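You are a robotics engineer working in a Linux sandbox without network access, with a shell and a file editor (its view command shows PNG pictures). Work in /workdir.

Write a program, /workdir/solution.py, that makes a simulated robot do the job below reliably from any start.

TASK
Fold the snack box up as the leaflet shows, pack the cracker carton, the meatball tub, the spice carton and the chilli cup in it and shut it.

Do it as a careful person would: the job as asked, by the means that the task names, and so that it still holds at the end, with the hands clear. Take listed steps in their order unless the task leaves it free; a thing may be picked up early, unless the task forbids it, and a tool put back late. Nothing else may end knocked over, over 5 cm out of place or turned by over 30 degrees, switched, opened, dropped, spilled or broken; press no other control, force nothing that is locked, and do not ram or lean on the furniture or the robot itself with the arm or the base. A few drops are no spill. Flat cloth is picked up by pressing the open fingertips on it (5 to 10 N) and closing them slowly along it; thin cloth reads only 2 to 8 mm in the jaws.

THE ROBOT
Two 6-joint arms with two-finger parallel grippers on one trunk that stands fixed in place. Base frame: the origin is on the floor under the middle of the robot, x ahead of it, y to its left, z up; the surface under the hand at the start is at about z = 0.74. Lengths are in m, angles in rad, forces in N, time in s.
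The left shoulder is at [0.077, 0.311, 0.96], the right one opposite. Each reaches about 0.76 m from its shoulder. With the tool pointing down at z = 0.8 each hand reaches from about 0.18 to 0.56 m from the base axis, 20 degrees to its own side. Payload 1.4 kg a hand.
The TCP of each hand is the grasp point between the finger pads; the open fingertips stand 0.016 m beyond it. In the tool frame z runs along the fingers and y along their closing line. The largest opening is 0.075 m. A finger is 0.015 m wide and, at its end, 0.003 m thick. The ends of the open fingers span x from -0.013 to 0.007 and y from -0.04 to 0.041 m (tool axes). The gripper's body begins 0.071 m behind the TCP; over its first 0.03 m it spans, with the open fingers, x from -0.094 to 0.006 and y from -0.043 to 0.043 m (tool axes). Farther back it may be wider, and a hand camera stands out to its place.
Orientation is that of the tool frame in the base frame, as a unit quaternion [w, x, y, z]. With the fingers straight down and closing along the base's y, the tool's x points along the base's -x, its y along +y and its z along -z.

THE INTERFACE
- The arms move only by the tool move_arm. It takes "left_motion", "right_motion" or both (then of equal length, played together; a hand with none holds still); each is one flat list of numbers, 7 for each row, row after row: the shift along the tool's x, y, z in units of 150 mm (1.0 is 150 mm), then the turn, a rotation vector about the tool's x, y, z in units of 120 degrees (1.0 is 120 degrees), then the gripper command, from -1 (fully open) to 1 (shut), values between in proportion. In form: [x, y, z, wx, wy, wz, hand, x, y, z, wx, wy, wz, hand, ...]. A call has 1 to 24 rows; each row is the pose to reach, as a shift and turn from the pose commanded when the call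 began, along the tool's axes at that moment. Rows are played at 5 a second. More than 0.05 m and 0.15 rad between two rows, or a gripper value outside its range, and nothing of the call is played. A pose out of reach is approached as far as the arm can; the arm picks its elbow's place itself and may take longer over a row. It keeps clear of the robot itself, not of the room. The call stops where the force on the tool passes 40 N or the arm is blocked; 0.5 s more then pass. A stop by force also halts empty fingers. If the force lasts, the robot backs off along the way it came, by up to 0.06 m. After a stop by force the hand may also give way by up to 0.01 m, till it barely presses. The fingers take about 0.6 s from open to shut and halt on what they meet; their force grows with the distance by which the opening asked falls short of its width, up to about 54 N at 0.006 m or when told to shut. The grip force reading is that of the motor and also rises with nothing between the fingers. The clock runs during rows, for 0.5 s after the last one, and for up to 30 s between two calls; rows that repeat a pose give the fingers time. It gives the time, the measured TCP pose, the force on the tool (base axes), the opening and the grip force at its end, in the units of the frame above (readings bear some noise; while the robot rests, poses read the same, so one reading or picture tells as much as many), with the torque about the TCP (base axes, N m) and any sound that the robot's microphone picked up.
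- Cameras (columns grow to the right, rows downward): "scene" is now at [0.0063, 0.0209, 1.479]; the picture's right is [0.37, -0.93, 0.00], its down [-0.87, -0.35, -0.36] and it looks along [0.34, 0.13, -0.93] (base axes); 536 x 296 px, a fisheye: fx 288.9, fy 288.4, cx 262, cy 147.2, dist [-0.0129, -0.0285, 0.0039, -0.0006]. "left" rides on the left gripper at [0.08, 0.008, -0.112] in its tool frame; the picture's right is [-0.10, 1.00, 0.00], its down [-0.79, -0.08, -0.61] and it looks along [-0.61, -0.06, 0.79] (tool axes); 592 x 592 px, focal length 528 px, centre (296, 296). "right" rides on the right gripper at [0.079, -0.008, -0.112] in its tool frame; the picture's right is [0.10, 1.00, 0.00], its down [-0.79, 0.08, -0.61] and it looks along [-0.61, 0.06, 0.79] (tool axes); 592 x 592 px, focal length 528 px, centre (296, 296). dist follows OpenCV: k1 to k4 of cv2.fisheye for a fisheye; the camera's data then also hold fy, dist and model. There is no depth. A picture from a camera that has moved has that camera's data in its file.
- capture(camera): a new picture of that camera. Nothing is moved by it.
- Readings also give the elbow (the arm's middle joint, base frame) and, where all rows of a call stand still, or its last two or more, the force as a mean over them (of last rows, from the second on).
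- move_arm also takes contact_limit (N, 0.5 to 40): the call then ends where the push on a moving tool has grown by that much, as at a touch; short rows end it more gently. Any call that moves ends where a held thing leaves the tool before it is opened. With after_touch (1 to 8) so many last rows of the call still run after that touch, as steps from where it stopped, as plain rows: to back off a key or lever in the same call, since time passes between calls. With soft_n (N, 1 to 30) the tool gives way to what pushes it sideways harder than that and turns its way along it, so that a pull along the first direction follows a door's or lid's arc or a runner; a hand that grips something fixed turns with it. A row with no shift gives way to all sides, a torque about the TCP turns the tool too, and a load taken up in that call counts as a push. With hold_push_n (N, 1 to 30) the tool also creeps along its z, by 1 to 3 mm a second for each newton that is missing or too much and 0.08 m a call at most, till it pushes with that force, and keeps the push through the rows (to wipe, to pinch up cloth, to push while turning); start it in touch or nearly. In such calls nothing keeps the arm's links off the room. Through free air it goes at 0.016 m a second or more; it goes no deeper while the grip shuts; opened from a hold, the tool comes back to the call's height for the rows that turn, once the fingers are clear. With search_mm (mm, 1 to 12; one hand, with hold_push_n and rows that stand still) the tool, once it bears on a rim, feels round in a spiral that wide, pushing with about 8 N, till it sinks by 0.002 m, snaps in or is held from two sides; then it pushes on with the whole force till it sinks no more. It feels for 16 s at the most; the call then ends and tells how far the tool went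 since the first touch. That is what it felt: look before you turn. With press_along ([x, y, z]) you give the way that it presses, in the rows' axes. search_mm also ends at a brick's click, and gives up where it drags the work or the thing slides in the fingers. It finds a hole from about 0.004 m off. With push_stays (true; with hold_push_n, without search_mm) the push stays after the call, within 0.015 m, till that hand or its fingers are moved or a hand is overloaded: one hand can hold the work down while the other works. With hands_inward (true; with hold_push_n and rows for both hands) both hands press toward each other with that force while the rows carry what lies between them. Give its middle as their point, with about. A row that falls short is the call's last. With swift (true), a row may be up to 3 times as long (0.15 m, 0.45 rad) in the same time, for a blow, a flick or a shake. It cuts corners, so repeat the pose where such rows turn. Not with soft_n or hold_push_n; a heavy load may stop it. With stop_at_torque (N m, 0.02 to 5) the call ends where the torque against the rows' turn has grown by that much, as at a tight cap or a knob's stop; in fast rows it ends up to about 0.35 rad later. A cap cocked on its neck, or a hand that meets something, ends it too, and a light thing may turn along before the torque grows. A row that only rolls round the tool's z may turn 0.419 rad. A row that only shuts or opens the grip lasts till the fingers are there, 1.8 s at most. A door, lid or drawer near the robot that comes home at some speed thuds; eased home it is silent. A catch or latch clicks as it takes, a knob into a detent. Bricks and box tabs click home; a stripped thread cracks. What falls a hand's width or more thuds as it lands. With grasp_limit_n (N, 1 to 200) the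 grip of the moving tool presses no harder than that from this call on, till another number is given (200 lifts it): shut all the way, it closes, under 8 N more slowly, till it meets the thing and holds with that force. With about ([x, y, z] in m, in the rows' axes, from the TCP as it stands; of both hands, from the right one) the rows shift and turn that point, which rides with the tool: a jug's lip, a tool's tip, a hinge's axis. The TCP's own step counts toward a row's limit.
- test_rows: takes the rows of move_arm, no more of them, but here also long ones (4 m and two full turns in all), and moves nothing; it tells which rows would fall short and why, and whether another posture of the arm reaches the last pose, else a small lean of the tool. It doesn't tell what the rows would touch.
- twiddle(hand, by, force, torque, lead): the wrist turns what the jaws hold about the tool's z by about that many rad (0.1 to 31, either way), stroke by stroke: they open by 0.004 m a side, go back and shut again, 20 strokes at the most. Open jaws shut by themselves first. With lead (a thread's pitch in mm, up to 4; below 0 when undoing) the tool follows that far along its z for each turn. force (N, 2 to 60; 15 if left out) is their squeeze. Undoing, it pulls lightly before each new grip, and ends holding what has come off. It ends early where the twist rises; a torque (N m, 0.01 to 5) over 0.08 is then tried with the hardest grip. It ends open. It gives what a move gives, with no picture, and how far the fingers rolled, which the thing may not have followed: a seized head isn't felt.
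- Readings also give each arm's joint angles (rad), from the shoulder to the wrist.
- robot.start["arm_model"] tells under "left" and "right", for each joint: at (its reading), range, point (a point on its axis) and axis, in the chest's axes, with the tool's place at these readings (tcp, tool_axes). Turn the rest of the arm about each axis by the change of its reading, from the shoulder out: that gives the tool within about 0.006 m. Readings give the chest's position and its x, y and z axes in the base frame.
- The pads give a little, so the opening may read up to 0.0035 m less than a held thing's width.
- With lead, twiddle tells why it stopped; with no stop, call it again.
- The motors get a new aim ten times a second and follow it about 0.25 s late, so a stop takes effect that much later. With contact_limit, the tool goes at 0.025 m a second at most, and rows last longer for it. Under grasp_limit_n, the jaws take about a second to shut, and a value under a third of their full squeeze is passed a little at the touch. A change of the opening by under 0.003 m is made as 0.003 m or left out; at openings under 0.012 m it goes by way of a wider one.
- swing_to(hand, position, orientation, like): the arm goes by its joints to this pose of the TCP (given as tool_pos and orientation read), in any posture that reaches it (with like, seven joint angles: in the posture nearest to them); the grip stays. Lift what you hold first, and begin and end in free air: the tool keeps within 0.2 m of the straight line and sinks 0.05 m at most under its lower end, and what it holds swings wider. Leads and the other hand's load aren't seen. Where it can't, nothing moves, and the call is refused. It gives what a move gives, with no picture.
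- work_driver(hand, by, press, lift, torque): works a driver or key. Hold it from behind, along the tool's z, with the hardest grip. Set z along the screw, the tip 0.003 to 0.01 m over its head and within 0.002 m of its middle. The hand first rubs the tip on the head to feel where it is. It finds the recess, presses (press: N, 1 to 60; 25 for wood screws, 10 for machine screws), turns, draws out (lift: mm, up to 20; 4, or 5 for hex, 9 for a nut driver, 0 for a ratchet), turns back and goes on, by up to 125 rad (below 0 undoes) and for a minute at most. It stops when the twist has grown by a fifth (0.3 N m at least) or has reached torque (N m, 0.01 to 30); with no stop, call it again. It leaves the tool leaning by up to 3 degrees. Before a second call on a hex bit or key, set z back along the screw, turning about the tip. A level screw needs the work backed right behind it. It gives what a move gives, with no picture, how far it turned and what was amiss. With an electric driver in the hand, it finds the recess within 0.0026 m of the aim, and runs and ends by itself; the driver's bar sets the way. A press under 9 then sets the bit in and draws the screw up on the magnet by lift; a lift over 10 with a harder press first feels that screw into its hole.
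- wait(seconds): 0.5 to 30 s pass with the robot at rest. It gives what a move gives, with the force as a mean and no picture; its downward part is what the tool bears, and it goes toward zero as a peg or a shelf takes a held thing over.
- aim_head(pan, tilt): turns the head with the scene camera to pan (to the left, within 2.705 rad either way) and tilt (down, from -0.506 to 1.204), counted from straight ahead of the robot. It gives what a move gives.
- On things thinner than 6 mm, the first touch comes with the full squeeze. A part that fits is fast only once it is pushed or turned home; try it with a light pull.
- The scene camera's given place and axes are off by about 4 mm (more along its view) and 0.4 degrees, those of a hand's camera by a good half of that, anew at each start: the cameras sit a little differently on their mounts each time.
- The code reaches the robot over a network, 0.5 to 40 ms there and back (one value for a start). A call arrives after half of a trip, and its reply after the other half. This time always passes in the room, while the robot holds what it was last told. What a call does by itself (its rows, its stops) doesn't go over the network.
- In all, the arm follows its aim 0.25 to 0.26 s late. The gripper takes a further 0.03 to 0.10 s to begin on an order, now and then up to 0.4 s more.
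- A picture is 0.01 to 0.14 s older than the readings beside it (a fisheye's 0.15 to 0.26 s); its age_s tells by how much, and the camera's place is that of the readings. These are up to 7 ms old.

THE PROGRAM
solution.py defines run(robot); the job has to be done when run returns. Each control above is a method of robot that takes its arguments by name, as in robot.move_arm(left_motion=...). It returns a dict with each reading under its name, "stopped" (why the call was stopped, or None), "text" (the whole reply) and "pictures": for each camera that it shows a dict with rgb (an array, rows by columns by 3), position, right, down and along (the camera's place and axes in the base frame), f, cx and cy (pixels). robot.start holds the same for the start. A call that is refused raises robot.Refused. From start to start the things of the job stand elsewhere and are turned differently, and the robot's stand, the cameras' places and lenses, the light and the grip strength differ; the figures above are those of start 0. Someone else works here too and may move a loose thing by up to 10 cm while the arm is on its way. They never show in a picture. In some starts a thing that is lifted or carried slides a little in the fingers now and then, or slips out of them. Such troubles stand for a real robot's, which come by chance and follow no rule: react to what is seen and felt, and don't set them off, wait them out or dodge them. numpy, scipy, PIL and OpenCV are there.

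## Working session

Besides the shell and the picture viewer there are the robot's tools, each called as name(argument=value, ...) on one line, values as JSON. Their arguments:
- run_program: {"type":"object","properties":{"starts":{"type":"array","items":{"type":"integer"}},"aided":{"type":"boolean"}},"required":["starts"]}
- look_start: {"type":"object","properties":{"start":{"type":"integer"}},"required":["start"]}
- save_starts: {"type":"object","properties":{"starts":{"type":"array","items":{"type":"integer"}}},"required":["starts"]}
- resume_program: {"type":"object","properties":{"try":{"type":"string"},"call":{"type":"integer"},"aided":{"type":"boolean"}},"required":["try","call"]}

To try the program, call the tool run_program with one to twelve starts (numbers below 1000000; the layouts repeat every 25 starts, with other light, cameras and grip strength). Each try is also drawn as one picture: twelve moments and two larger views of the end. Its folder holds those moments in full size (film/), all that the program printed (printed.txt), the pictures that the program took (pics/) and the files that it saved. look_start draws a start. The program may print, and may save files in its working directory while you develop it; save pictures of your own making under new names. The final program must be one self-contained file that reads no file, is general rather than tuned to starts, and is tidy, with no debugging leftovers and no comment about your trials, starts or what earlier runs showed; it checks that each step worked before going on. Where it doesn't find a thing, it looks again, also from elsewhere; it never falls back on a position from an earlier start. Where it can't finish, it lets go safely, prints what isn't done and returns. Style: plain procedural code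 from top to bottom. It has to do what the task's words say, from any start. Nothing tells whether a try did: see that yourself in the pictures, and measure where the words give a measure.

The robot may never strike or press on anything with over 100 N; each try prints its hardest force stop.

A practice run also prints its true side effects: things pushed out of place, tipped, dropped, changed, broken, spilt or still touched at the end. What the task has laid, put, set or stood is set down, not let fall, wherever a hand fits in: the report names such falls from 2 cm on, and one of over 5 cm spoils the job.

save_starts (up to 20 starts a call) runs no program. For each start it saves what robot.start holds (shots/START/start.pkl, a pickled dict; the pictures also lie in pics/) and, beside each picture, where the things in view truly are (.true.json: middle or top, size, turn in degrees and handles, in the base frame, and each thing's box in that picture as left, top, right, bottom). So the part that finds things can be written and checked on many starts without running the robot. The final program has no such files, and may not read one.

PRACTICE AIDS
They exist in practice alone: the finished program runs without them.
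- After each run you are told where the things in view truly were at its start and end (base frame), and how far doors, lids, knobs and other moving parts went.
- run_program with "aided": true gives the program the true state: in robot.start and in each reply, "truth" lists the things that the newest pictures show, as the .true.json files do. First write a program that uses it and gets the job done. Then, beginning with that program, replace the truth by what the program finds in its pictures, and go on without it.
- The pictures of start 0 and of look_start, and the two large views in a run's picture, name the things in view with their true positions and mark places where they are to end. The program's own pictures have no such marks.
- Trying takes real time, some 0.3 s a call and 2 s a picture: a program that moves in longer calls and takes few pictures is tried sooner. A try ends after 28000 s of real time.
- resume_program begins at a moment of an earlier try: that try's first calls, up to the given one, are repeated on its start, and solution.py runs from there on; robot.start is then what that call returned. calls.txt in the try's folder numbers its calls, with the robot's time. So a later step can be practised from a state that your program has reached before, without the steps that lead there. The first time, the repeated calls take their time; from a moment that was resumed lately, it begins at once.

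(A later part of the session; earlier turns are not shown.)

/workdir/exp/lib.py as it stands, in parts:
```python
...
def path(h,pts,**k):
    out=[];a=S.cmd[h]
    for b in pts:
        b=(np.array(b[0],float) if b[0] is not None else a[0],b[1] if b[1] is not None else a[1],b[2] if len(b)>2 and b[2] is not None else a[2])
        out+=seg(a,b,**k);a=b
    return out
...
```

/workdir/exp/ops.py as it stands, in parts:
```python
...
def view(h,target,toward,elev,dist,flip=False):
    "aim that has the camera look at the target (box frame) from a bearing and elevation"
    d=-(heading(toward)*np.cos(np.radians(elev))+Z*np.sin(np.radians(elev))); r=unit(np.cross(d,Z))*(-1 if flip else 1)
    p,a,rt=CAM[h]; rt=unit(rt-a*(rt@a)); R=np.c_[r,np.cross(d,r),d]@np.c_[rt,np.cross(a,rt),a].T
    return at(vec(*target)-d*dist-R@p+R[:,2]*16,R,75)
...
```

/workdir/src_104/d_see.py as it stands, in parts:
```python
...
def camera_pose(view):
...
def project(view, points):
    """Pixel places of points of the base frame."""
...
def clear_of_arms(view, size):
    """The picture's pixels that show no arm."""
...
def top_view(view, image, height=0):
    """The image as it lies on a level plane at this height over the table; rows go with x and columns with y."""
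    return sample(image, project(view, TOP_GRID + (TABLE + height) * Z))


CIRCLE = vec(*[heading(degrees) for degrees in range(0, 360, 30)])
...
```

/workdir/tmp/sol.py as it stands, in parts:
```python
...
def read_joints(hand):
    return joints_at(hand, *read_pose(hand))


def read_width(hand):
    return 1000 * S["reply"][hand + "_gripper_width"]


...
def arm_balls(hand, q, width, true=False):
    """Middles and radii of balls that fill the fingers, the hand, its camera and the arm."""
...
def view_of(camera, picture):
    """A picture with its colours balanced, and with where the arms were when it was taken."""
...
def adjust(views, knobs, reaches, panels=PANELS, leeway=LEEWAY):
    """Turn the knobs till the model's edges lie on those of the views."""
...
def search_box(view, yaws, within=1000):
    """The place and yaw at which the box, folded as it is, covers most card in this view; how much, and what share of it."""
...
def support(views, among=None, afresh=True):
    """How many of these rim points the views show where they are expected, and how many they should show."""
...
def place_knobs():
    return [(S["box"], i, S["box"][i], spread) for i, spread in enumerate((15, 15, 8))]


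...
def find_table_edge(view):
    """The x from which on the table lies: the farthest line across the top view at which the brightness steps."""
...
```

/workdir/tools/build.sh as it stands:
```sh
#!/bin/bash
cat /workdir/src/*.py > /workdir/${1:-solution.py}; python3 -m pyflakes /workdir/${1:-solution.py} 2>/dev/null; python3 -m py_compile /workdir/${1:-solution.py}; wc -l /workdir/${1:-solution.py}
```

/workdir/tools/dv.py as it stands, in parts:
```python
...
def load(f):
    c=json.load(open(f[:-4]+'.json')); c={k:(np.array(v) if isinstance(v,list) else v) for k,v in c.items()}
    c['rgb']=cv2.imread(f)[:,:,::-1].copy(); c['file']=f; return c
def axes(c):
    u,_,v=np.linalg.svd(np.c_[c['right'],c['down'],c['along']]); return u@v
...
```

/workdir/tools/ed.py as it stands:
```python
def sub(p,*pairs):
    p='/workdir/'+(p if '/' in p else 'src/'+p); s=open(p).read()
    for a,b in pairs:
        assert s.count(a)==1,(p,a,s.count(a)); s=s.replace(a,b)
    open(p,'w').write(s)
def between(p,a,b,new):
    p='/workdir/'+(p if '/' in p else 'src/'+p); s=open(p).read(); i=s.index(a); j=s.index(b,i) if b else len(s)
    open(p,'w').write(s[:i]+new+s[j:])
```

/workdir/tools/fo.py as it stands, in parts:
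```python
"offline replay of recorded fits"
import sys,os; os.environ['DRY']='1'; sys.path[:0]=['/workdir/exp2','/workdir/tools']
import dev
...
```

```bash
cd /workdir; for d in runs/110_*; do echo == $d; grep -E "Trying|END|>>.*(stop|thud|left the)|not borne|FAIL|Stopped" $d/log.txt | cut -c1-220; done; cat runs/110_start19/log.txt | cut -c1-300
```

```text
== runs/110_start12
# 683 flatten_wing near   fit not borne out 3 (824, 1090) [('Wn', (59, 95))]
END 1006 t=2105 real 2830s Sf=90 Sn=90 Eff=90 Efn=90 FW=89 WT=85 IW=94 Ebf=90 Ebn=90 BW=88 L=95 Wf=90 Wn=93 LF=85 box 356 -161 y5 z0 t0
== runs/110_start16
END 913 t=1892 real 2600s Sf=90 Sn=90 Eff=90 Efn=90 FW=89 WT=84 IW=95 Ebf=90 Ebn=90 BW=88 L=95 Wf=90 Wn=91 LF=85 box 371 -152 y3 z0 t0
== runs/110_start17
END 911 t=1891 real 2596s Sf=90 Sn=90 Eff=90 Efn=90 FW=89 WT=86 IW=94 Ebf=90 Ebn=90 BW=88 L=95 Wf=90 Wn=91 LF=85 box 375 -157 y3 z0 t0
== runs/110_start19
Stopped because the flat box is not in view - not done: finding the box, folding it up, packing the goods, shutting it
END 12 t=17 real 24s  box 282 -237 y-16 z0 t0
== runs/110_start20
END 910 t=1848 real 2562s Sf=90 Sn=90 Eff=90 Efn=90 FW=89 WT=88 IW=91 Ebf=89 Ebn=90 BW=88 L=95 Wf=92 Wn=89 LF=85 box 375 -141 y4 z0 t0
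== runs/110_start21
END 923 t=1907 real 2540s Sf=90 Sn=90 Eff=90 Efn=90 FW=89 WT=84 IW=95 Ebf=90 Ebn=90 BW=88 L=95 Wf=90 Wn=91 LF=85 box 373 -154 y3 z0 t0
== runs/110_start22
  >> 44 bring_to:53>shift_box:194>slide:131>catch_ear:119 stopped in row 4 (right hand): the force on the tool passed its limit at 40 N (the readings are from after the
Trying again: the right arm stopped: stopped in row 4 (right hand): the force on the tool passed its limit at 40 N (the readings are from after the stop); the commanded pose is now the measured one
  >> 183 fold_sides:105>raise_side:48 stopped in row 19 (left hand): the arm was blocked (hand on something outside); the commanded pose is now the 
Trying again: the right or left arm stopped: stopped in row 19 (left hand): the arm was blocked (hand on something outside); the commanded pose is now the measured one
END 959 t=1970 real 2636s Sf=92 Sn=92 Eff=90 Efn=90 FW=89 WT=92 IW=87 Ebf=90 Ebn=90 BW=88 L=95 Wf=90 Wn=91 LF=85 box 372 -153 y4 z0 t0
== runs/110_start24
END 946 t=1983 real 2682s Sf=90 Sn=90 Eff=90 Efn=90 FW=89 WT=86 IW=94 Ebf=89 Ebn=90 BW=88 L=95 Wf=90 Wn=91 LF=85 box 373 -148 y4 z0 t0
== runs/110_start37
# 821 shift_box [ 359. -168.    3.]   bip [(13, 40)] [ 36.9 -48.3 -38.2] Trying again: the box is not where it was
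END 922 t=1949 real 2589s Sf=90 Sn=90 Eff=90 Efn=90 FW=89 WT=84 IW=95 Ebf=89 Ebn=90 BW=88 L=95 Wf=90 Wn=88 LF=85 box 362 -159 y4 z0 t0
== runs/110_start43
END 917 t=1837 real 2497s Sf=90 Sn=90 Eff=90 Efn=90 FW=89 WT=86 IW=93 Ebf=90 Ebn=90 BW=88 L=95 Wf=91 Wn=91 LF=85 box 375 -147 y4 z0 t0
Stopped because the flat box is not in view - not done: finding the box, folding it up, packing the goods, shutting it
END 12 t=17 real 24s  box 282 -237 y-16 z0 t0
```

```bash
cd /workdir && cat src/f_survey.py src/c_route.py
```

```text
# ------------------------------------------------------------------ the surroundings

LEAFLET = vec(193, 420, 265)  # how far it leans back, its width and its height
BOARD_TOP = 9


def brightness(view):
    return np.log(view["rgb"].mean(2) + 10)


def find_table_edge(view):
    """The x from which on the table lies: the farthest line across the top view at which the brightness steps."""
    image = top_view(view, np.where(view["clear"] & ~card_mask(view), brightness(view), np.nan).astype(np.float32))
    steps_seen = [0]
    for slope in np.linspace(-0.06, 0.06, 13):
        sheared = cv2.warpAffine(image, np.float32([[1, 0, 0], [slope, 1, -200 * slope]]), image.shape[::-1])[:130, 100:380]
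        step = sheared[2:] - sheared[:-2]
        strong = np.maximum((step > 0.08).sum(1), (step < -0.08).sum(1)) > np.maximum(40, 0.7 * np.isfinite(step).sum(1))
        steps_seen += list(TOP_STEP * np.flatnonzero(strong))
    return max(steps_seen)


def leaflet_points(x, y, yaw, across, up):
    return vec(x, y, TABLE) + np.stack([up, across, up], -1) * LEAFLET @ rot(Z, yaw).T


def find_leaflet(view):
    """Points all over the leaflet: the leaning sheet whose rim is brighter than what lies beside it."""
    image, best = np.where(view["clear"], brightness(view), np.nan).astype(np.float32), (-np.inf,)
    run, ends = np.linspace(0.02, 0.98, 16), np.ones(16)
    across, up = np.r_[run - 0.5, -ends / 2, ends / 2], np.r_[0 * ends, run * 0.8, run * 0.8]
    inward = np.r_[0 * ends, ends, -ends] * 0.015, np.r_[ends, 0 * ends, 0 * ends] * 0.02
    places = np.mgrid[480:840:5, -540:160:6, 0:1].reshape(3, -1, 1).transpose(1, 2, 0)
    for yaw in range(-36, 37, 2):
        inner, outer = (sample(image, project(view, places + leaflet_points(0, 0, yaw, across + s * inward[0], up + s * inward[1])))
                        for s in (1, -1))
        scores = np.nan_to_num(np.clip(inner - outer, -0.15, 0.15) - 0.04).sum(1)
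        best = max(best, (scores.max(), *places[scores.argmax(), 0, :2], yaw))
    return leaflet_points(*best[1:], *np.mgrid[-0.5:0.51:0.025, 0:1.01:0.025].reshape(2, -1))


def find_board(view):
    """The outline of the yellow board that the goods stand on."""
    yellow = top_view(view, np.uint8(board_mask(view)), BOARD_TOP)
    _, labels, sizes, _ = cv2.connectedComponentsWithStats(cv2.morphologyEx(yellow, cv2.MORPH_OPEN, np.ones((2, 2))))
    if len(sizes) < 2:
        raise Trouble("the goods' board is not in view")
    return cv2.boxPoints(cv2.minAreaRect(np.float32(TOP_GRID[labels == 1 + sizes[1:, 4].argmax(), :2])))


def board_points(height):
    a, b, c, d = np.c_[S["board"], [TABLE + height] * 4]
    return np.linspace(np.linspace(a, b, 25), np.linspace(d, c, 25), 25).reshape(-1, 3)


def survey():
    """With the arms out of the way, find the blank, the leaflet, the board and the table's edge."""
    S["box"], S["angles"] = vec(400, -200, 0), dict.fromkeys(CREASES, 0.0)
    park()
    for pan, tilt in ((0, 1.12), (-0.25, 1.18), (0.25, 1.05)):
        call("aim_head", pan=pan, tilt=tilt)
        view = snap("scene")
        S["box"], _, share = search_box(view, range(-180, 180, 3))
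        if share > 0.7:
            adjust([view], place_knobs(), (8, 4))
            S["edge"], S["board"] = find_table_edge(view), find_board(view)
            S["things"] = {"leaflet": find_leaflet(view), "board": board_points(35)}
            return
    raise Trouble("the flat box is not in view")


# ------------------------------------------------------------------ routes through free air

FINGER_BALLS = vec([0, 11, 6], [0, -5, 7], [-13, -5, 7], [-3, -28, 9], [-30, -28, 9],
                   [-5, -55, 12], [-30, -55, 12], [-58, -55, 12])  # tool x, z and radius
HAND_BALLS = vec(*[[x, y, -88, 22] for x in (-12, -44, -76) for y in (-48, 0, 48)],
                 [-44, 0, -125, 38], [-44, 0, -165, 42], [40, 0, -115, 14], [82, 0, -115, 24])
BALL_GROUPS = [np.arange(*span) for span in ((0, 8), (8, 16), (16, 27), (27, 29), (29, 32), (31, 37), (35, 38))]
ROOM = 18  # that a route keeps from everything


def arm_balls(hand, q, width, true=False):
    """Middles and radii of balls that fill the fingers, the hand, its camera and the arm."""
    points, _, frames, tcp, axes = links(hand, q)
    if true:
        tcp, axes = true_pose(hand, q)
    x, z, radius = FINGER_BALLS.T
    local = np.vstack([np.c_[x, s * (width / 2 + radius - 4), z, radius] for s in (1, -1)] + [HAND_BALLS])
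    forearm = np.linspace(points[3], points[2] + 60 * frames[2][0][:, 2], 5)
    arm = [points[4] + 58 * frames[3][0][:, 2], points[4], *forearm, points[2], points[1]]
    return np.vstack([tcp + local[:, :3] @ axes.T, arm]), np.r_[local[:, 3], [45] * len(arm)]


def card_points(changes=None):
    """Points all over the box, as it stands or with some angles changed, in the base frame."""
    grid = np.mgrid[-140:141:10, -325:187:10].reshape(2, -1).T
    points = []
    for name, (turn, shift) in panel_frames({**S["angles"], **(changes or {})}).items():
        outline = np.float32(PANELS[name][3])
        rim = np.linspace(outline, np.roll(outline, 1, 0), 16).reshape(-1, 2)
        flat = np.vstack([rim, grid[((grid > outline.min(0)) & (grid < outline.max(0) - 4)).all(1)]])
        points.append(np.c_[flat, np.ones(len(flat))] @ turn.T + shift)
    return from_box(np.vstack(points))


def off_trunk(middles):
    """How far points are from the trunk's plate and the arms' posts."""
    x, y, z = middles.T
    plate = np.linalg.norm(np.maximum(0, [x - 161, abs(y) - 467, 798 - z, z - 859]), axis=0)
    return np.minimum(plate, np.hypot(np.maximum(0, np.hypot(x - 67, abs(y) - 300) - 53), np.maximum(0, z - 978)))


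def trunk_room(hand, q, width):
    middles, radii = arm_balls(hand, q, width)
    return (off_trunk(middles) - radii)[:-1].min()


def room_around(hand, width, things=None):
    """A function that tells how far the arm, at some joint angles, stays from everything known."""
    other = OTHER[hand]
    others, sizes = arm_balls(other, joints_for(other, S["aim"][other]), read_width(other))
    things = KDTree(np.vstack([*(things or S["things"].values()), card_points()]))

    def room(q):
        middles, radii = arm_balls(hand, q, width)
        upper_arm, middles, radii = np.linspace(*middles[-2:], 8), middles[:-1], radii[:-1]
        arms = (np.linalg.norm(middles[:, None] - others, axis=2) - sizes).min(1) - 10
        own = np.linalg.norm(middles[:29, None] - upper_arm, axis=2).min(1) - 45 - radii[:29]
        return min(own.min(), (np.min([things.query(middles)[0], middles[:, 2] - TABLE, off_trunk(middles), arms], axis=0) - radii).min())

    return room


def joint_steps(first, last, size):
    count = 1 + int(np.linalg.norm((last - first) * vec(1.4, 1.4, 1.2, 1, 1, 1)) / size)
    return np.linspace(first, last, count + 1)[1:]


def route(hand, first, last, width):
    """Joint angles by way of which the arm gets from first to last without touching anything, or None."""
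    room = room_around(hand, width)
    ends = [(q, room(q) - 2) for q in (first, last)]

    def free(a, b):
        return all(room(q) > min([ROOM] + [near + 25 * np.linalg.norm(q - end) for end, near in ends])
                   for q in joint_steps(a, b, 0.04)[::-1])

    def raised(q, by):
        tcp, axes = links(hand, q)[3:]
        return np.clip(joints_at(hand, tcp + by * unit(Z - axes[:, 2]), axes), JOINT_LOW + 0.1, JOINT_HIGH - 0.1)

    if free(first, last):
        return [last]
    chance, trees = np.random.default_rng(0), ([[first]], [[last]])
    for attempt in range(600):
        tree, facing_tree = trees[attempt % 2], trees[1 - attempt % 2]
        chain = tree[0] if attempt < 6 else tree[chance.integers(len(tree))]
        q = raised(chain[-1], 50 * (1 + attempt // 2) if attempt < 6 else 30) + (attempt >= 6) * chance.normal(0, 0.22, 6)
        if (q > JOINT_LOW + 0.08).all() and (q < JOINT_HIGH - 0.08).all() and q[2] > 0.5 and free(chain[-1], q):
            tree.append(chain + [q])
            nearest = min(facing_tree, key=lambda c: np.linalg.norm(c[-1] - q))
            if free(q, nearest[-1]):
                return (chain + [q] + nearest[::-1])[::1 - 2 * (attempt % 2)][1:]
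    return None


def swing(hand, goal, rest=0):
    """Go round everything to an aim in free air; the grip stays."""
    now, q = S["aim"][hand], joints_for(hand, S["aim"][hand])
    stations = route(hand, q, joints_for(hand, goal), read_width(hand))
    if stations is None:
        raise Trouble("no free way for the " + hand + " hand")
    way = []
    for first, last in zip([q] + stations, stations):
        for q in joint_steps(first, last, 0.14):
            tcp, axes = true_pose(hand, q)
            way.append(aim(tcp + FINGER_END * axes[:, 2], axes, now["width"], squeeze=now["squeeze"]))
        way.append(way[-1])
    play({hand: way[:-1] + way[-1:] * rest})
```

```bash
cd /workdir && ls runs/110_start19/pics; python3 - <<'E'
import cv2,glob,numpy as np
fs=sorted(glob.glob('runs/110_start19/pics/*scene.png'))[-4:]
im=[cv2.imread(f) for f in fs]; print(fs)
cv2.imwrite('tmp/a.png',np.vstack([np.hstack(im[:2]),np.hstack(im[2:4])]))
E
cat src/d_see.py
```

```text
000_left.json
000_left.png
000_right.json
000_right.png
000_scene.json
000_scene.png
007_scene.json
007_scene.png
009_scene.json
009_scene.png
011_scene.json
011_scene.png
['runs/110_start19/pics/000_scene.png', 'runs/110_start19/pics/007_scene.png', 'runs/110_start19/pics/009_scene.png', 'runs/110_start19/pics/011_scene.png']


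# ------------------------------------------------------------------ cameras


def picture_pose(picture):
    axes = Rotation.from_matrix(np.c_[picture["right"], picture["down"], picture["along"]]).as_matrix()
    return 1000 * vec(*picture["position"]), axes


def view_of(camera, picture):
    """A picture with its colours balanced, and with where the arms were when it was taken."""
    rgb = cv2.GaussianBlur(picture["rgb"].astype(np.float32), (0, 0), 0.6 if camera == "scene" else 0.8)
    coarse = cv2.blur(rgb, (7, 7))[::7, ::7].reshape(-1, 3) + 1
    cast = np.log(coarse[coarse[:, 1] > 40] / coarse[coarse[:, 1] > 40, 1:2])
    warmth = cast[:, 0] - cast[:, 2]
    rgb /= np.exp(np.median(cast[warmth < np.percentile(warmth, 5) + 0.15], axis=0)).astype(np.float32)
    place, axes = picture_pose(picture)
    slope = np.hypot(*np.gradient(np.log(rgb[..., 0] + 15)))
    busy = cv2.GaussianBlur(slope, (0, 0), 0.8 if camera == "scene" else 2) - cv2.GaussianBlur(slope, (0, 0), 8)
    view = {"camera": camera, "lens": picture, "rgb": rgb, "warm": rgb[..., 0] - rgb[..., 2], "busy": busy,
            "pose": (place, axes), "nudge": np.zeros(6)}
    if camera in HANDS:
        offset, turn = S["mount"][camera]
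        view["q"] = joints_at(camera, place - axes @ turn.T @ offset, axes @ turn.T)
    view["clear"] = clear_of_arms(view, rgb.shape[:2])
    return view


def snap(camera):
    return view_of(camera, call("capture", camera=camera)["pictures"][camera])


def camera_pose(view):
    if view["camera"] in HANDS:
        tcp, tool = true_pose(view["camera"], view["q"])
        offset, turn = S["mount"][view["camera"]]
        place, axes = tcp + tool @ offset, tool @ turn
    else:
        place, axes = view["pose"]
    slip = S["errors"][view["camera"]][18:24] + view["nudge"]
    return place + axes @ slip[:3], axes @ spin(slip[3:])


def project(view, points):
    """Pixel places of points of the base frame."""
    (place, axes), lens = camera_pose(view), view["lens"]
    ray = (points - place) @ axes
    flat = ray[..., :2] / np.maximum(ray[..., 2:], 1)
    if "dist" in lens:
        angle = np.arctan(np.linalg.norm(flat, axis=-1, keepdims=True))
        flat = unit(flat) * angle * np.polyval([*lens["dist"][::-1], 1], angle**2)
    return flat * [lens["f"], lens.get("fy", lens["f"])] + [lens["cx"] - 0.5, lens["cy"] - 0.5]


def sample(image, pixels):
    pixels = np.float32(pixels)
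    return cv2.remap(image, pixels[..., 0], pixels[..., 1], cv2.INTER_LINEAR)


def clear_of_arms(view, size):
    """The picture's pixels that show no arm."""
    (place, axes), f = camera_pose(view), view["lens"]["f"]
    clear = np.ones(size, np.uint8)
    for hand in HANDS:
        own = hand == view["camera"]
        middles, radii = arm_balls(hand, view["q"] if own else read_joints(hand), OPEN if own else read_width(hand), true=True)
        clear[int(0.78 * size[0]):] *= not own
        for part in BALL_GROUPS:
            seen = part[((middles[part] - place) @ axes[:, 2] > radii[part] + 10)]
            rims = middles[seen, None] + radii[seen, None, None] * (CIRCLE @ axes.T)
            if len(seen):
                cv2.fillConvexPoly(clear, cv2.convexHull(np.int32(project(view, rims).reshape(-1, 2).clip(-5000, 5000))), 0)
    return cv2.erode(clear, np.ones((int(f / 50),) * 2), borderValue=0)


def top_view(view, image, height=0):
    """The image as it lies on a level plane at this height over the table; rows go with x and columns with y."""
    return sample(image, project(view, TOP_GRID + (TABLE + height) * Z))


CIRCLE = vec(*[heading(degrees) for degrees in range(0, 360, 30)])
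TOP_STEP = 3
TOP_GRID = np.moveaxis(np.mgrid[0:960:TOP_STEP, -840:660:TOP_STEP, 0:1], 0, -1)[:, :, 0].astype(float)


# ------------------------------------------------------------------ seeing the box

SLOTS = [[(s * 32, 72), (s * 68.6, 72), (s * 68.6, 76.5), (s * 32, 76.5)][::s] for s in (1, -1)]
MAP_ORIGIN = vec(-150, -335)
LEEWAY = (0.6, 0.0015)


def blank_map():
    """The flat blank in half millimetres: each panel's number, or -1."""
    chart = np.full((1060, 600), -1, np.int8)
    for number, outline in [*enumerate(panel[3] for panel in PANELS.values()), *[(-1, slot) for slot in SLOTS]]:
        cv2.fillPoly(chart, [np.int32(32 * (vec(*outline) - MAP_ORIGIN))], number, shift=4)
    return chart


def panel_at(points):
    column, row = np.moveaxis(np.int32(np.clip(2 * (points[..., :2] - MAP_ORIGIN) + 0.5, 0, [599, 1059])), -1, 0)
    return BLANK[row, column]


def rim_points():
    """Points along the panels' outlines: their panel, place, outward direction and whether the edge is a cut one."""
    rows = []
    for number, outline in [*enumerate(panel[3] for panel in PANELS.values()), *[(0, slot) for slot in SLOTS]]:
        for a, b in zip(vec(*outline), np.roll(outline, -1, 0)):
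            length, (x, y) = np.linalg.norm(b - a), unit(b - a)
            for t in np.linspace(2, length - 2, int(length / 4)) * (length >= 8):
                rows.append([number, *(a + t * vec(x, y)), 0, -y, x, 0])
    numbers, places, outward = np.int32(rows)[:, 0], vec(*rows)[:, 1:4], vec(*rows)[:, 4:]
    return numbers, places, outward, panel_at(places + outward) < 0


BLANK = blank_map()
RIM_PANEL, RIM, RIM_OUT, RIM_CUT = rim_points()


def placed_panels():
    """Turns and shifts that take the flat blank's points into the base frame, by panel number."""
    turns, shifts = zip(*panel_frames(S["angles"]).values())
    return rot(Z, S["box"][2]) @ np.array(turns), from_box(shifts)


def placed(panels, numbers, points):
    return np.einsum("nij,nj->ni", panels[0][numbers], points) + panels[1][numbers]


def first_hit(panels, eye, points):
    """The panel that the line of sight through each point meets first (or -1), and how far beyond the point."""
    turns, shifts = panels
    start = np.einsum("pi,pij->pj", eye - shifts, turns)[:, None]
    rays = unit(points - eye) @ turns
    far = (CARD * (start[..., 2] > CARD / 2) - start[..., 2]) / (rays[..., 2] + 1e-9)
    far[(far < 0) | (panel_at(start + far[..., None] * rays) != np.arange(len(turns))[:, None])] = np.inf
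    return np.where(np.isinf(far.min(0)), -1, far.argmin(0)), far.min(0) - np.linalg.norm(points - eye, axis=1)


def card_edges(view):
    """The rim points that this view should show, and which of them show as a line rather than as the end of the card."""
    panels, eye = placed_panels(), camera_pose(view)[0]
    turns = panels[0][RIM_PANEL]
    local = np.einsum("ni,nij->nj", eye - panels[1][RIM_PANEL], turns) - RIM
    flat = RIM + CARD * Z * (local[:, 2:] > CARD / 2)
    points, out = placed(panels, RIM_PANEL, flat), np.einsum("nij,nj->ni", turns, RIM_OUT)
    pixels = project(view, points)
    along = unit(project(view, points + np.cross(out, turns[:, :, 2])) - pixels)
    normals = along[:, ::-1] * [1, -1]
    scale = ((project(view, points + out) - pixels) * normals).sum(1)
    thick = abs(((project(view, points + CARD * turns[:, :, 2]) - pixels) * normals).sum(1))
    inward = out * (2.5 / np.maximum(abs(scale), 0.01))[:, None]
    inner, outer = (first_hit(panels, eye, points + s * inward)[0] for s in (-1, 1))
    bare, level = RIM_CUT & (first_hit(panels, eye, points)[1] > -3), turns[:, 2, 2] > 0.9
    fluted = bare & ((local * RIM_OUT).sum(1) > 0) & (thick > 1.5)
    apart = bare & (inner == RIM_PANEL) & (outer >= 0) & (abs((turns[:, :, 2] * panels[0][outer, :, 2]).sum(1)) < 0.8)
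    line = (fluted | apart) & ~level
    flat[line & fluted, 2] = CARD / 2
    keep = (line | (inner == RIM_PANEL) & ((outer < 0) | fluted)) & (sample(view["clear"], pixels[None])[0] > 0)
    pixels = project(view, placed(panels, RIM_PANEL, flat))
    return np.flatnonzero(keep), flat[keep], pixels[keep], (normals * np.sign(scale)[:, None])[keep], line[keep]


def find_edges(view, pixels, normals, line, reach):
    """Where, within reach along each normal, the card's colour ends or a line lies, and whether it is plain enough."""
    if not len(pixels):
        return pixels, np.zeros(0, bool)
    offsets = np.arange(-reach - 2, reach + 2.1, 0.5)
    spots = pixels[:, None] + offsets[:, None] * normals[:, None]
    warm, busy = (np.mean([sample(view[image], spots + aside * normals[:, None, ::-1] * [1, -1]) for aside in (-2, 0, 2)], axis=0)
                  for image in ("warm", "busy"))
    plain = np.where(line[:, None], busy[:, 3:-3] / 0.006, warm[:, 1:-5] - warm[:, 5:-1])
    peaks = (plain[:, 1:-1] >= plain[:, :-2]) & (plain[:, 1:-1] > plain[:, 2:])
    worth = peaks * np.minimum(plain[:, 1:-1], 0.7 * plain.max(1, keepdims=True)) / (1 + (offsets[4:-4] / reach)**2)
    rows, best = np.arange(len(pixels)), worth.argmax(1)
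    before, peak, after = (plain[rows, best + i] for i in range(3))
    offset = offsets[4:-4][best] + 0.25 * np.clip((before - after) / np.minimum(before - 2 * peak + after, -1e-3), -2, 2)
    least = np.where(line, 1, np.maximum(5, 0.22 * warm[rows, best + 1]))
    return pixels + offset[:, None] * normals, peaks[rows, best] & (peak > least)


def misfit_of(view, rims, flat, spots, normals):
    return lambda: ((project(view, placed(placed_panels(), RIM_PANEL[rims], flat)) - spots) * normals).sum(1)


def rims_of(panels):
    return np.isin(RIM_PANEL, [list(PANELS).index(name) for name in panels])


def match_card(view, reach, panels=PANELS):
    """Pair the panels' expected edges with those in the picture; returns what tells how far they lie apart."""
    rims, flat, pixels, normals, line = card_edges(view)
    spots, found = find_edges(view, pixels, normals, line, max(1.5, reach * (0.4 if view["camera"] == "scene" else 1)))
    view["support"] = rims, found
    found = found & rims_of(panels)[rims]
    return misfit_of(view, rims[found], flat[found], spots[found], normals[found])


def own_knobs(view, leeway):
    """A view's camera may be off by itself, by about the leeway in mm and rad."""
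    return [(view["nudge"], i, 0, leeway[i // 3]) for i in range(6)]


def slopes_of(misfit, knobs):
    """The misfit, and how it changes when each knob (holder, key, expected value, spread) is turned by its spread."""
    now, slopes = misfit(), []
    for holder, key, _, spread in knobs:
        holder[key] += spread / 1000
        slopes.append(1000 * (misfit() - now))
        holder[key] -= spread / 1000
    return now, np.array(slopes)


def adjust(views, knobs, reaches, panels=PANELS, leeway=LEEWAY):
    """Turn the knobs till the model's edges lie on those of the views."""
    shared = len(knobs)
    knobs = knobs + [knob for view in views for knob in own_knobs(view, leeway)]
    for reach in reaches:
        misfits = [match_card(view, reach, panels) for view in views]
        for _ in range(2):
            weight, pull = np.eye(len(knobs)), vec(*[(usual - holder[key]) / spread for holder, key, usual, spread in knobs])
            for number, misfit in enumerate(misfits):
                own = np.r_[:shared, shared + 6 * number + np.arange(6)]
                now, slopes = slopes_of(misfit, [knobs[i] for i in own])
                trusted = slopes / (1 + (4 * now / reach)**2) / (reach / 2)**2
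                weight[np.ix_(own, own)] += trusted @ slopes.T
                pull[own] -= trusted @ now
            for (holder, key, _, spread), change in zip(knobs, np.linalg.solve(weight, pull)):
                holder[key] += spread * change


def card_mask(view):
    red, green, blue = np.moveaxis(view["rgb"] + 3, -1, 0)
    return (red > 1.25 * blue) & (red < 2.6 * blue) & (green > 0.66 * red) & (green > 1.08 * blue) & (red > 35)


def board_mask(view):
    red, green, blue = np.moveaxis(view["rgb"] + 3, -1, 0)
    return (green > 2.2 * blue) & (red > green) & (red < 1.7 * green)


def card_chart(view):
    """The top view's cells as 1 where they show card or what is in the box, -1 elsewhere and 0 where an arm hides them."""
    if "chart" not in view:
        card = binary_fill_holes(cv2.morphologyEx(np.uint8(card_mask(view)), cv2.MORPH_CLOSE, np.ones((3, 3))))
        view["chart"] = np.pad(top_view(view, view["clear"] * np.where(card & ~board_mask(view), 1, -1).astype(np.float32)), 125)
    return view["chart"]


def search_box(view, yaws, within=1000):
    """The place and yaw at which the box, folded as it is, covers most card in this view; how much, and what share of it."""
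    eye, was, results = camera_pose(view)[0], S["box"], []
    low, high = (np.clip(np.int32((was[:2] - TOP_GRID[0, 0, :2] + s * within) / TOP_STEP), 0, TOP_GRID.shape[:2]) for s in (-1, 1))
    chart, frames = card_chart(view)[low[0]:high[0] + 250, low[1]:high[1] + 250], panel_frames(S["angles"])
    outlines = [np.c_[PANELS[name][3], np.ones(len(PANELS[name][3]))] @ turn.T + shift for name, (turn, shift) in frames.items()]
    for yaw in yaws:
        shape, turn = np.zeros((251, 251), np.float32), rot(Z, yaw)
        for outline in outlines:
            corners = outline @ turn.T + vec(*was[:2], TABLE)
            shadow = eye + (corners - eye) * (TABLE - eye[2]) / (corners[:, 2:] - eye[2])
            cv2.fillPoly(shape, [np.int32(16 * ((shadow[:, 1::-1] - was[1::-1]) / TOP_STEP + 125))], 1, shift=4)
        cover = cv2.matchTemplate(chart, shape, cv2.TM_CCORR)
        cell = low + np.unravel_index(cover.argmax(), cover.shape)
        results.append((cover.max(), cover.max() / shape.sum(), *TOP_GRID[tuple(cell)][:2], yaw))
    return vec(*max(results)[2:]), *max(results)[:2]
```

View /workdir/tmp/a.png

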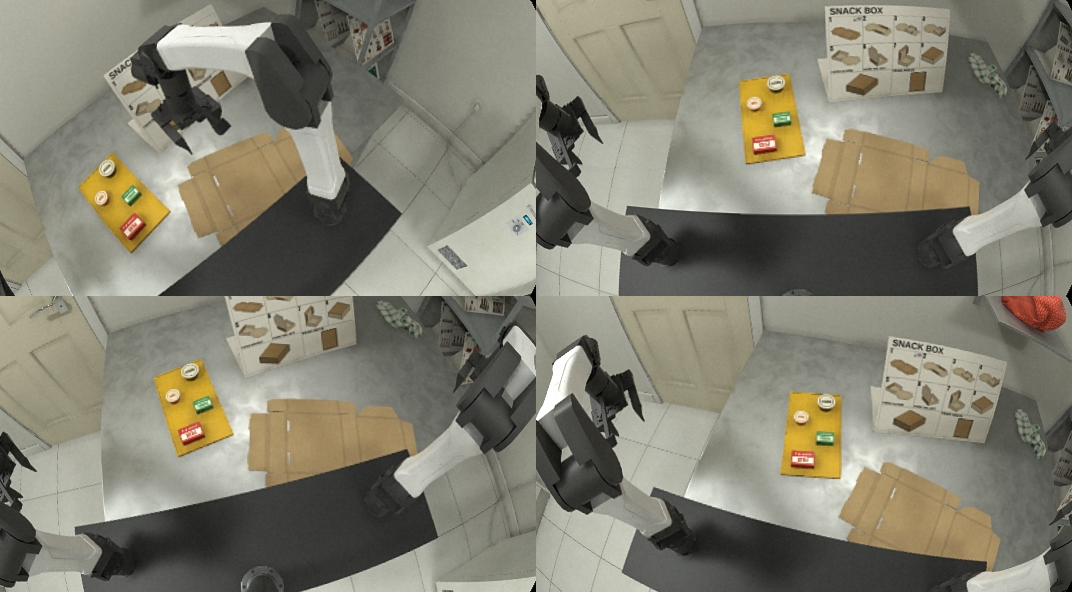

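```bash
cd /workdir && cat > tmp/e1.py <<'E'
import sys; sys.path.insert(0,'/workdir/tools')
from ed import *
between('d_see.py','def clear_of_arms(view, size):','def top_view(','''def clear_of_robot(view, size):
    """The picture's pixels that show neither an arm nor the trunk's plate."""
    (place, axes), f = camera_pose(view), view["lens"]["f"]
    clear = np.ones(size, np.uint8)
    parts = [(strip, np.ones(len(strip))) for strip in PLATE]
    for hand in HANDS:
        own = hand == view["camera"]
        middles, radii = arm_balls(hand, view["q"] if own else read_joints(hand), OPEN if own else read_width(hand), true=True)
        clear[int(0.78 * size[0]):] *= not own
        parts += [(middles[group], radii[group]) for group in BALL_GROUPS]
    for middles, radii in parts:
        seen = (middles - place) @ axes[:, 2] > radii + 10
        rims = middles[seen, None] + radii[seen, None, None] * (CIRCLE @ axes.T)
        if seen.any():
            cv2.fillConvexPoly(clear, cv2.convexHull(np.int32(project(view, rims).reshape(-1, 2).clip(-5000, 5000))), 0)
    return cv2.erode(clear, np.ones((int(f / 50),) * 2), borderValue=0)


''')
sub('d_see.py',('view["clear"] = clear_of_arms(','view["clear"] = clear_of_robot('),
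('TOP_STEP = 3\n','PLATE = [vec(*[[x, y + side, 859] for x in range(-40, 161, 20) for side in (-58, 58)]) for y in range(-406, 407, 116)]\nTOP_STEP = 3\n'),
('0 where an arm hides them','0 where the robot hides them'))
sub('e_look.py',('clear_of_arms(','clear_of_robot('))
sub('f_survey.py',('steps_seen = [0]','steps_seen = [PLATE_HIDES]'),('BOARD_TOP = 9\n','BOARD_TOP = 9\nPLATE_HIDES = 195  # the x up to which the trunk\'s plate hides the table from the head\n'),('share > 0.7','share > 0.5'))
E
python3 tmp/e1.py; grep -rn clear_of_arms tools exp2/dev.py src | head; cat tools/fo.py | head -30; python3 tools/lv.py 110 22 37 46 "Sn,Sf" r | cut -c1-200;  python3 tools/lv.py 110 22 178 186 "Sn,Sf" lr | cut -c1-240
```

```text
tools/fo.py:6:dev.clear_of_arms=lambda v,size:None
"offline replay of recorded fits"
import sys,os; os.environ['DRY']='1'; sys.path[:0]=['/workdir/exp2','/workdir/tools']
import dev
from dev import *
from dv import grid,save
dev.clear_of_arms=lambda v,size:None
def load_fit(f):
    s,vs,doubtful,T=pickle.load(open(f,'rb')); S.clear(); S.update(s); S.setdefault('seated',False); views=[]
    for v in vs:
        p=dict(v['picture'],rgb=cv2.imdecode(v['picture']['rgb'],1)); w=view_of(v['camera'],p); h,wd=p['rgb'].shape[:2]
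        w['clear']=np.unpackbits(v['clear'])[:h*wd].reshape(h,wd); views.append(w)
    return views,doubtful,T
def draw(view,reach=3,size=500):
    im=np.clip(view['rgb']*(0.6+0.4*view['clear'][...,None]),0,255); im=(255*(im/255)**0.7).astype(np.uint8)
    n,f,p,nn,dk=card_edges(view); sp,ok=find_edges(view,p,nn,dk,reach if view['camera']!='scene' else 1.5)
    o=np.zeros(2); w=592
    if view['camera']=='scene':
        w=200; o=np.clip(project(view,from_box([0,-60,0]))-w/2,0,[536-w,296-w]).astype(int); im=im[o[1]:o[1]+w,o[0]:o[0]+w]
    k=size/w; im=cv2.resize(im,(size,size),interpolation=cv2.INTER_CUBIC if k>1 else cv2.INTER_AREA)
    for q,g,l in zip(p,ok,dk): cv2.circle(im,tuple(np.int32(16*((q-o+.5)*k-.5))),16,((0,255,255) if l else (0,255,0)) if g else (255,0,0),-1,cv2.LINE_AA,4)
    return im
def to_truth(T):
    S['angles'].update(true_angles(T)); S['box']=true_box(T)+S['gauge']
if __name__=='__main__':
    for f in sorted(sum([glob.glob('/workdir/runs/'+a+'.pkl') for a in sys.argv[1:]],[])):
        views,doubtful,T=load_fit(f); doubtful=['front wall','wall top','inner wall'] if 'inner wall' in doubtful else doubtful; t=time.time(); A=true_angles(T); pri={AB[n]:'%.0f/%.0f'%(S['angles'][n],A[n]) for n in doubtful}; ok=dev._fit(views,doubtful)
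        err={AB[n]:round(S['angles'][n]-A[n]) for n in A if abs(S['angles'][n]-A[n])>3}
        print(f[14:-4],len(views),pri,ok,S['box']-true_box(T)-S['gauge'],err or '','%.1fs'%(time.time()-t))
37 194>set_jaws: |r -171 -531 240 (-0 1 -0) F 0.1 -0.1 -0.0 w66.0 g0 | Sn=0 Sf=0 b 485 -117 -13
38 194>swing:110 |r 112 -105 65 (-0 -1 3) F -0.0 -0.2 -0.2 w66.0 g0 | Sn=0 Sf=0 b 485 -117 -13
40 194>catch_ear |r 145 -105 23 (0 -1 1) F 0.1 0.1 -0.4 w66.0 g0 | Sn=0 Sf=0 b 485 -117 -13
41 194>catch_ear |r 142 -105 -4 (-3 -1 -4) F 0.0 -0.2 -2.1 w66.0 g0 | Sn=0 Sf=0 b 485 -117 -13
42 194>work:328 |r 141 -105 -3 (3 -1 1) F -0.4 -0.2 -2.6 w66.0 g0 | Sn=0 Sf=0 b 485 -117 -13
43 194>catch_ear |r 85 -108 -3 (-13 -3 -1) F 0.4 -0.1 -12.0 w51.7 g6 | Sn=0 Sf=1 b 485 -117 -13
44 194>catch_ear |r 113 -109 -2 w42.5 g17 | Sn=0 Sf=-0 b 483 -116 -13
178 105>press:32 |l 2 99 5 (1 1 0) F -0.2 -0.3 -11.4 w0.0 g46 | Sn=22 Sf=0 b 432 -231 0
179 105>raise_sid |r -142 -41 14 (-1 -1 -1) F -0.3 -0.2 0.7 w44.9 g0 | Sn=22 Sf=0 b 432 -231 0
180 105>raise_sid |r -130 -40 5 (2 -0 2) F 3.0 1.0 -4.2 w45.2 g2 | Sn=22 Sf=0 b 432 -231 0
181 105>raise_sid |l 4 96 4 (3 -1 -0) F -1.3 0.2 -10.6 w0.0 g45 |r -88 -46 36 (10 -6 1) F 1.8 1.1 -0.3 w2.0 g59 | Sn=80 Sf=0 b 439 -233 2
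182 105>raise_sid |r -63 -44 28 (9 -4 -0) F -1.6 1.8 -2.7 w2.0 g59 | Sn=127 Sf=0 b 439 -233 2
183 105>raise_sid |l 7 91 8 w0.0 g46 |r -48 -41 26 w30.6 g0 | Sn=133 Sf=0 b 442 -231 2
186 105>let_go:80 |l 0 103 53 (-1 -1 -1) F -0.2 0.7 0.8 w0.0 g46 | Sn=131 Sf=0 b 442 -231 2
```

```bash
cd /workdir && sed -i 's/dev.clear_of_arms/dev.clear_of_robot/' tools/fo.py && sed -n '/^# 1[6-9][0-9] /,/^# 2[3-9][0-9] /p' runs/110_start22/log.txt | cut -c1-200 | head -12; python3 - <<'E'
import pickle,sys
sys.path.insert(0,'exp2')
import numpy as np
np.set_printoptions(precision=1,suppress=True,linewidth=200)
import glob
L=pickle.load(open('runs/110_start22/log.pkl','rb'))
for e in L:
    if e['n'] in (43,44,178,181,182,183):
        print(e['n'],e['where'][-40:],e.get('stopped'),'L',e['left_wrist_force'],'R',e['right_wrist_force'])
        for h in('left','right'):
            if h+'_motion' in e['args']: print('  ',h,len(e['args'][h+'_motion'])//7,'offset before',np.round(1000*np.array(e[h+'_tool_pos'])-e['sent0'][h][0]))
# final offsets of the left hand in raise_side for all runs
for d in sorted(glob.glob('runs/1[01][089]_*')):
    try: L=pickle.load(open(d+'/log.pkl','rb'))
    except Exception: continue
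    o=[]
    for i,e in enumerate(L[:-1]):
        if e['where'].endswith('raise_side:48') and L[i+1]['where'].endswith('raise_side:49'):
            o.append('%.0f/%.0f'%tuple(np.linalg.norm(1000*np.array(e[h+'_tool_pos'])-L[i+1]['sent0'][h][0]) for h in('left','right')))
    print(d[5:],o,end='; ')
E
```

```text
# 170 raise_side near 
  >> 183 fold_sides:105>raise_side:48 stopped in row 19 (left hand): the arm was blocked (hand on something outside); the commanded pose is now the 
Trying again: the right or left arm stopped: stopped in row 19 (left hand): the arm was blocked (hand on something outside); the commanded pose is now the measured one
196 t=432 Sn=78 Eff=1 box 459 -231 y1 z1 t0 | off [-1.1  1.1  0.3]  26s
# 196 shift_box [ 380. -235.    0.] 212 t=468 Sn=78 Eff=1 box 384 -234 y0 z1 t0 | off [ 0.2  0.7 -0. ]  22s
# 212 lift_side far 243 t=527 Sf=21 Sn=78 Eff=1 WT=1 box 379 -239 y-3 z1 t0 | off [-0.1 -0.5  0.2]  26s
# 243 raise_side far 269 t=587 Sf=81 Sn=78 Eff=-3 WT=1 Ebf=-3 box 377 -244 y-5 z1 t0 | off [-0.8  0.5  0.3]  25s
43 53>shift_box:194>slide:131>catch_ear:114 None L [-0.1, 0.3, -1.7] R [-5.2, -0.2, 11.6]
   right 14 offset before [13. -5.  8.]
44 53>shift_box:194>slide:131>catch_ear:119 stopped in row 4 (right hand): the force on the tool passed its limit at 40 N (the readings are from after the stop); the commanded pose is now the measured one L [0.3, 0.9, -0.2] R [9.4, 1.3, 0.2]
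   right 4 offset before [24.  9. 47.]
178 105>raise_side:37>hold_front:49>press:32 None L [-0.7, 0.9, 12.7] R [1.9, -1.2, -0.1]
   left 1 offset before [ 36. -41.  71.]
181 fold_sides:105>raise_side:42 None L [-3.0, 1.9, 11.6] R [2.2, -0.4, -2.5]
   left 19 offset before [ 35. -46.  65.]
   right 19 offset before [15. -5. 21.]
182 fold_sides:105>raise_side:45 None L [-2.4, 1.5, 12.2] R [-4.3, 0.0, 5.6]
   right 13 offset before [ 17.   1. -25.]
183 fold_sides:105>raise_side:48 stopped in row 19 (left hand): the arm was blocked (hand on something outside); the commanded pose is now the measured one L [2.9, -1.8, -0.7] R [-1.6, 0.5, 3.5]
   left 19 offset before [ 46. -48.  67.]
   right 19 offset before [12. -1. 18.]
100_start4 []; 108_start28 ['81/20', '82/69']; 108_start31 ['83/29', '84/75']; 108_start34 ['81/25', '88/70']; 108_start35 ['80/30', '81/68']; 108_start36 ['90/23', '89/69']; 108_start48 ['79/22', '88/70']; 109_start12 ['88/27']; 109_start13 ['88/26', '80/71']; 109_start14 ['79/23', '84/71']; 109_start31 ['82/27', '80/76']; 109_start35 ['86/29', '85/69']; 109_start36 ['89/24', '81/70']; 110_start12 ['84/26', '83/76']; 110_start16 ['81/25', '80/69']; 110_start17 ['78/33', '92/78']; 110_start19 []; 110_start20 ['93/21', '91/71']; 110_start21 ['81/31', '90/67']; 110_start22 ['83/77']; 110_start24 ['81/20', '78/79']; 110_start37 ['84/29', '81/75']; 110_start43 ['92/28', '85/68']; 
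```

```bash
cd /workdir && cat > tmp/q6.py <<'E'
import sys,os,json; os.environ['DRY']='1'; sys.path[:0]=['/workdir/exp2','/workdir/tools']
import dev
from dev import *
M=pickle.load(open('runs/110_start16/marks.pkl','rb')); s,r,T,_=M[min(M)]
for d in sorted(glob.glob('runs/1[01][089]_*')+glob.glob('runs/107_*')):
    fs=sorted(glob.glob(d+'/pics/0[01]*scene.png'))
    if len(fs)<2: continue
    S.clear(); S.update(copy.deepcopy(s)); S['reply']=r; S['box']=vec(400,-200,0)
    p=json.load(open(fs[1][:-3]+'json')); p['rgb']=cv2.imread(fs[1])[...,::-1].copy()
    v=view_of('scene',p); S['box'],_,share=search_box(v,range(-180,180,3)); adjust([v], place_knobs(), (8, 4))
    old=open(d+'/log.txt').readline()[:30] if os.path.exists(d+'/log.txt') else ''
    print(d[5:],'%.2f'%share,S['box'],find_table_edge(v),support([v]),old.strip())
    if d.endswith('110_start19'): cv2.imwrite('tmp/a.png',cv2.resize(np.uint8(p['rgb'][...,::-1]*(0.5+0.5*v['clear'][...,None])+60*(1-v['clear'][...,None])*[0,0,1]),None,fx=1.6,fy=1.6))
E
python3 tmp/q6.py
```

```text
107_start27 0.97 [450.7 -79.9  12.2] 237 (387, 396) 
107_start28 0.97 [ 345.9 -171.4    2.6] 195 (384, 396) 
107_start31 0.96 [335.8 -84.5  20.2] 195 (347, 359) 
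107_start32 0.96 [ 420.  -217.6    8.7] 246 (383, 396) 
107_start34 0.96 [ 341.1 -145.3   15.7] 195 (354, 367) 
107_start48 0.93 [ 409.3 -284.3   -1.7] 195 (381, 396) 
108_start28 0.97 [ 345.8 -171.4    2.6] 195 (387, 396) 6 survey edge 189 board low 68
108_start31 0.96 [335.8 -84.7  20.1] 195 (351, 362) 6 survey edge 189 board low 10
108_start34 0.96 [ 341.5 -145.2   15.7] 195 (353, 367) 6 survey edge 192 board low 10
108_start35 0.92 [ 435.1 -165.7   -5.8] 297 (381, 396) 6 survey edge 297 board low 11
108_start36 0.91 [ 397.3 -165.7   -4.2] 201 (386, 395) 6 survey edge 201 board low 44
108_start48 0.94 [ 409.4 -284.6   -1.8] 240 (379, 396) 6 survey edge 240 board low -6
109_start12 0.97 [ 389.2 -104.4   -3. ] 195 (386, 396) 6 survey edge 195 board low 14
109_start13 0.96 [ 389.8 -142.9   26.5] 243 (380, 395) 6 survey edge 243 board low 68
109_start14 0.92 [461.1 -63.   13.7] 249 (376, 396) 6 survey edge 249 board low 10
109_start31 0.96 [335.8 -84.6  20.1] 195 (351, 362) 6 survey edge 189 board low 10
109_start35 0.92 [ 435.1 -165.7   -5.8] 297 (381, 396) 6 survey edge 297 board low 11
109_start36 0.91 [ 397.2 -165.8   -4.2] 195 (387, 396) 6 survey edge 198 board low 44
110_start12 0.97 [ 389.1 -104.7   -3.1] 195 (384, 396) 6 survey edge 195 board low 14
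110_start16 0.97 [ 369.8 -141.1   -6.7] 243 (384, 396) 6 survey edge 243 board low 84
110_start17 0.92 [ 389.8 -131.5  -20.3] 252 (368, 379) 6 survey edge 252 board low 46
110_start19 0.69 [ 271.1 -236.5  -15.6] 195 (234, 241) Stopped because the flat box i
110_start20 0.98 [ 371.  -258.9    3.1] 255 (383, 396) 6 survey edge 255 board low -4
110_start21 0.96 [ 443.7 -216.8  -11.1] 306 (386, 396) 6 survey edge 306 board low 5
110_start22 0.94 [ 482.3 -118.   -12.7] 246 (382, 396) 6 survey edge 246 board low 10
110_start24 0.99 [ 420.3 -144.3   11.8] 243 (383, 396) 6 survey edge 243 board low 10
110_start37 0.93 [ 381.1 -109.4   -3.2] 195 (386, 396) 6 survey edge 189 board low 14
110_start43 0.95 [ 486.3 -231.9  -12.8] 288 (383, 396) 6 survey edge 288 board low -5
```

View /workdir/tmp/a.png

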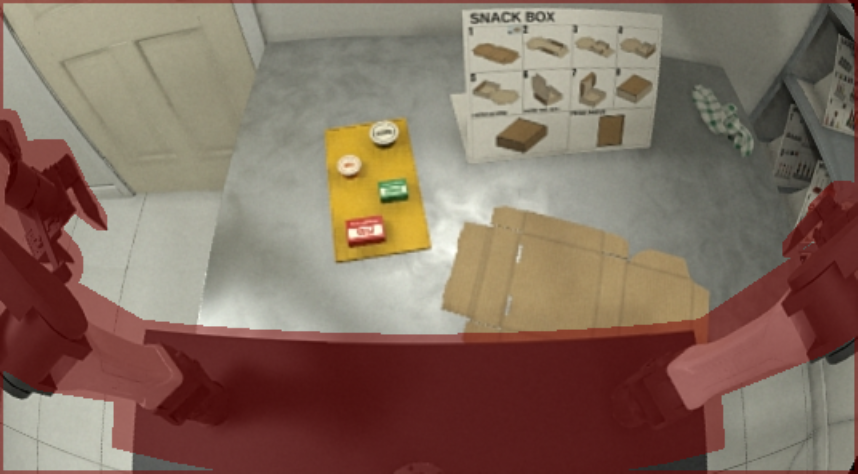

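```bash
cd /workdir && tools/build.sh tmp/sol.py && python3 - <<'E'
import ast,re
s=open('tmp/sol.py').read(); t=ast.parse(s)
names=[n.name for n in t.body if isinstance(n,(ast.FunctionDef,ast.ClassDef))]
for n in t.body:
    if isinstance(n,ast.Assign):
        for x in ast.walk(n.targets[0]):
            if isinstance(x,ast.Name): names.append(x.id)
for n in names:
    if len(re.findall(r'\b'+n+r'\b',s))<2: print('unused',n)
print([ (i+1,len(l)) for i,l in enumerate(s.split('\n')) if len(l)>135])
print('no doc:',[n.name for n in t.body if isinstance(n,ast.FunctionDef) and not ast.get_docstring(n) and n.end_lineno-n.lineno>6])
print(sorted(set(re.findall(r'S\["(\w+)"\]',s))))
E
python3 tools/lv.py 109 35 762 770 "BW" l | cut -c1-200; grep -n -A6 ">> 766" runs/109_start35/log.txt | cut -c1-200
```

```text
2096 /workdir/tmp/sol.py
unused GAPING
[(276, 139), (366, 143), (565, 138), (1057, 140), (1230, 144), (1297, 138), (1426, 137), (1787, 144), (1790, 138), (1846, 139), (1880, 142), (1915, 151)]
no doc: ['call', 'begin', 'camera_pose', 'fold_up', 'pack', 'shut_box', 'run']
['aim', 'angles', 'board', 'box', 'calibrated', 'clicks', 'edge', 'errors', 'goods', 'home', 'lag', 'lens', 'looks', 'mount', 'reply', 'robot', 'seated', 'seen', 'sense', 'sent', 'stage', 'things']
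764 150>transfer: |l 115 394 22 (-1 -0 1) F -0.0 0.1 0.1 w74.2 g0 | BW=31 b 372 -167 4
765 150>transfer: |l 114 395 22 (-1 0 1) F 0.6 0.2 -1.1 w54.6 g9 | BW=31 b 372 -167 4
766 150>transfer: |l 109 356 67 w38.1 g0 | BW=31 b 372 -167 4
769 150>let_go:74 |l 99 345 110 (-1 0 -2) F 0.2 -0.0 0.2 w17.1 g0 | BW=31 b 372 -167 4
770 150>let_go:74 |l 99 345 110 (-1 0 -2) F 0.2 -0.0 0.2 w17.1 g0 | BW=31 b 372 -167 4
40:  >> 766 pack_goods:150>pack:136>transfer:186 stopped in row 7 (left hand): the held thing left the tool; the commanded pose is now the measured one
41-Trying again: the left arm stopped: stopped in row 7 (left hand): the held thing left the tool; the commanded pose is now the measured one
42-780 t=1655 Sf=90 Sn=89 Eff=90 Efn=90 FW=89 WT=85 IW=94 Ebf=92 Ebn=91 BW=31 L=32 Wf=91 Wn=88 LF=56 box 372 -167 y4 z0 t0 | off [ 0.9 -0.4 -0.5] {'WT': -4, 'IW': 4, 'LF': 4} 25s
43-783 sight mea 0.76 z9 t0 err [ 2.8 -2.4  0. ] 
44-786 sight mea 0.82 z9 t0 err [3.6 0.8 0. ] 
45-798 sight mea 0.85 z3 t0 err [-0.9 -2.6 -0. ] in box [ 35.8 -44.2]
46-798 t=1691 packed meatball tub
```

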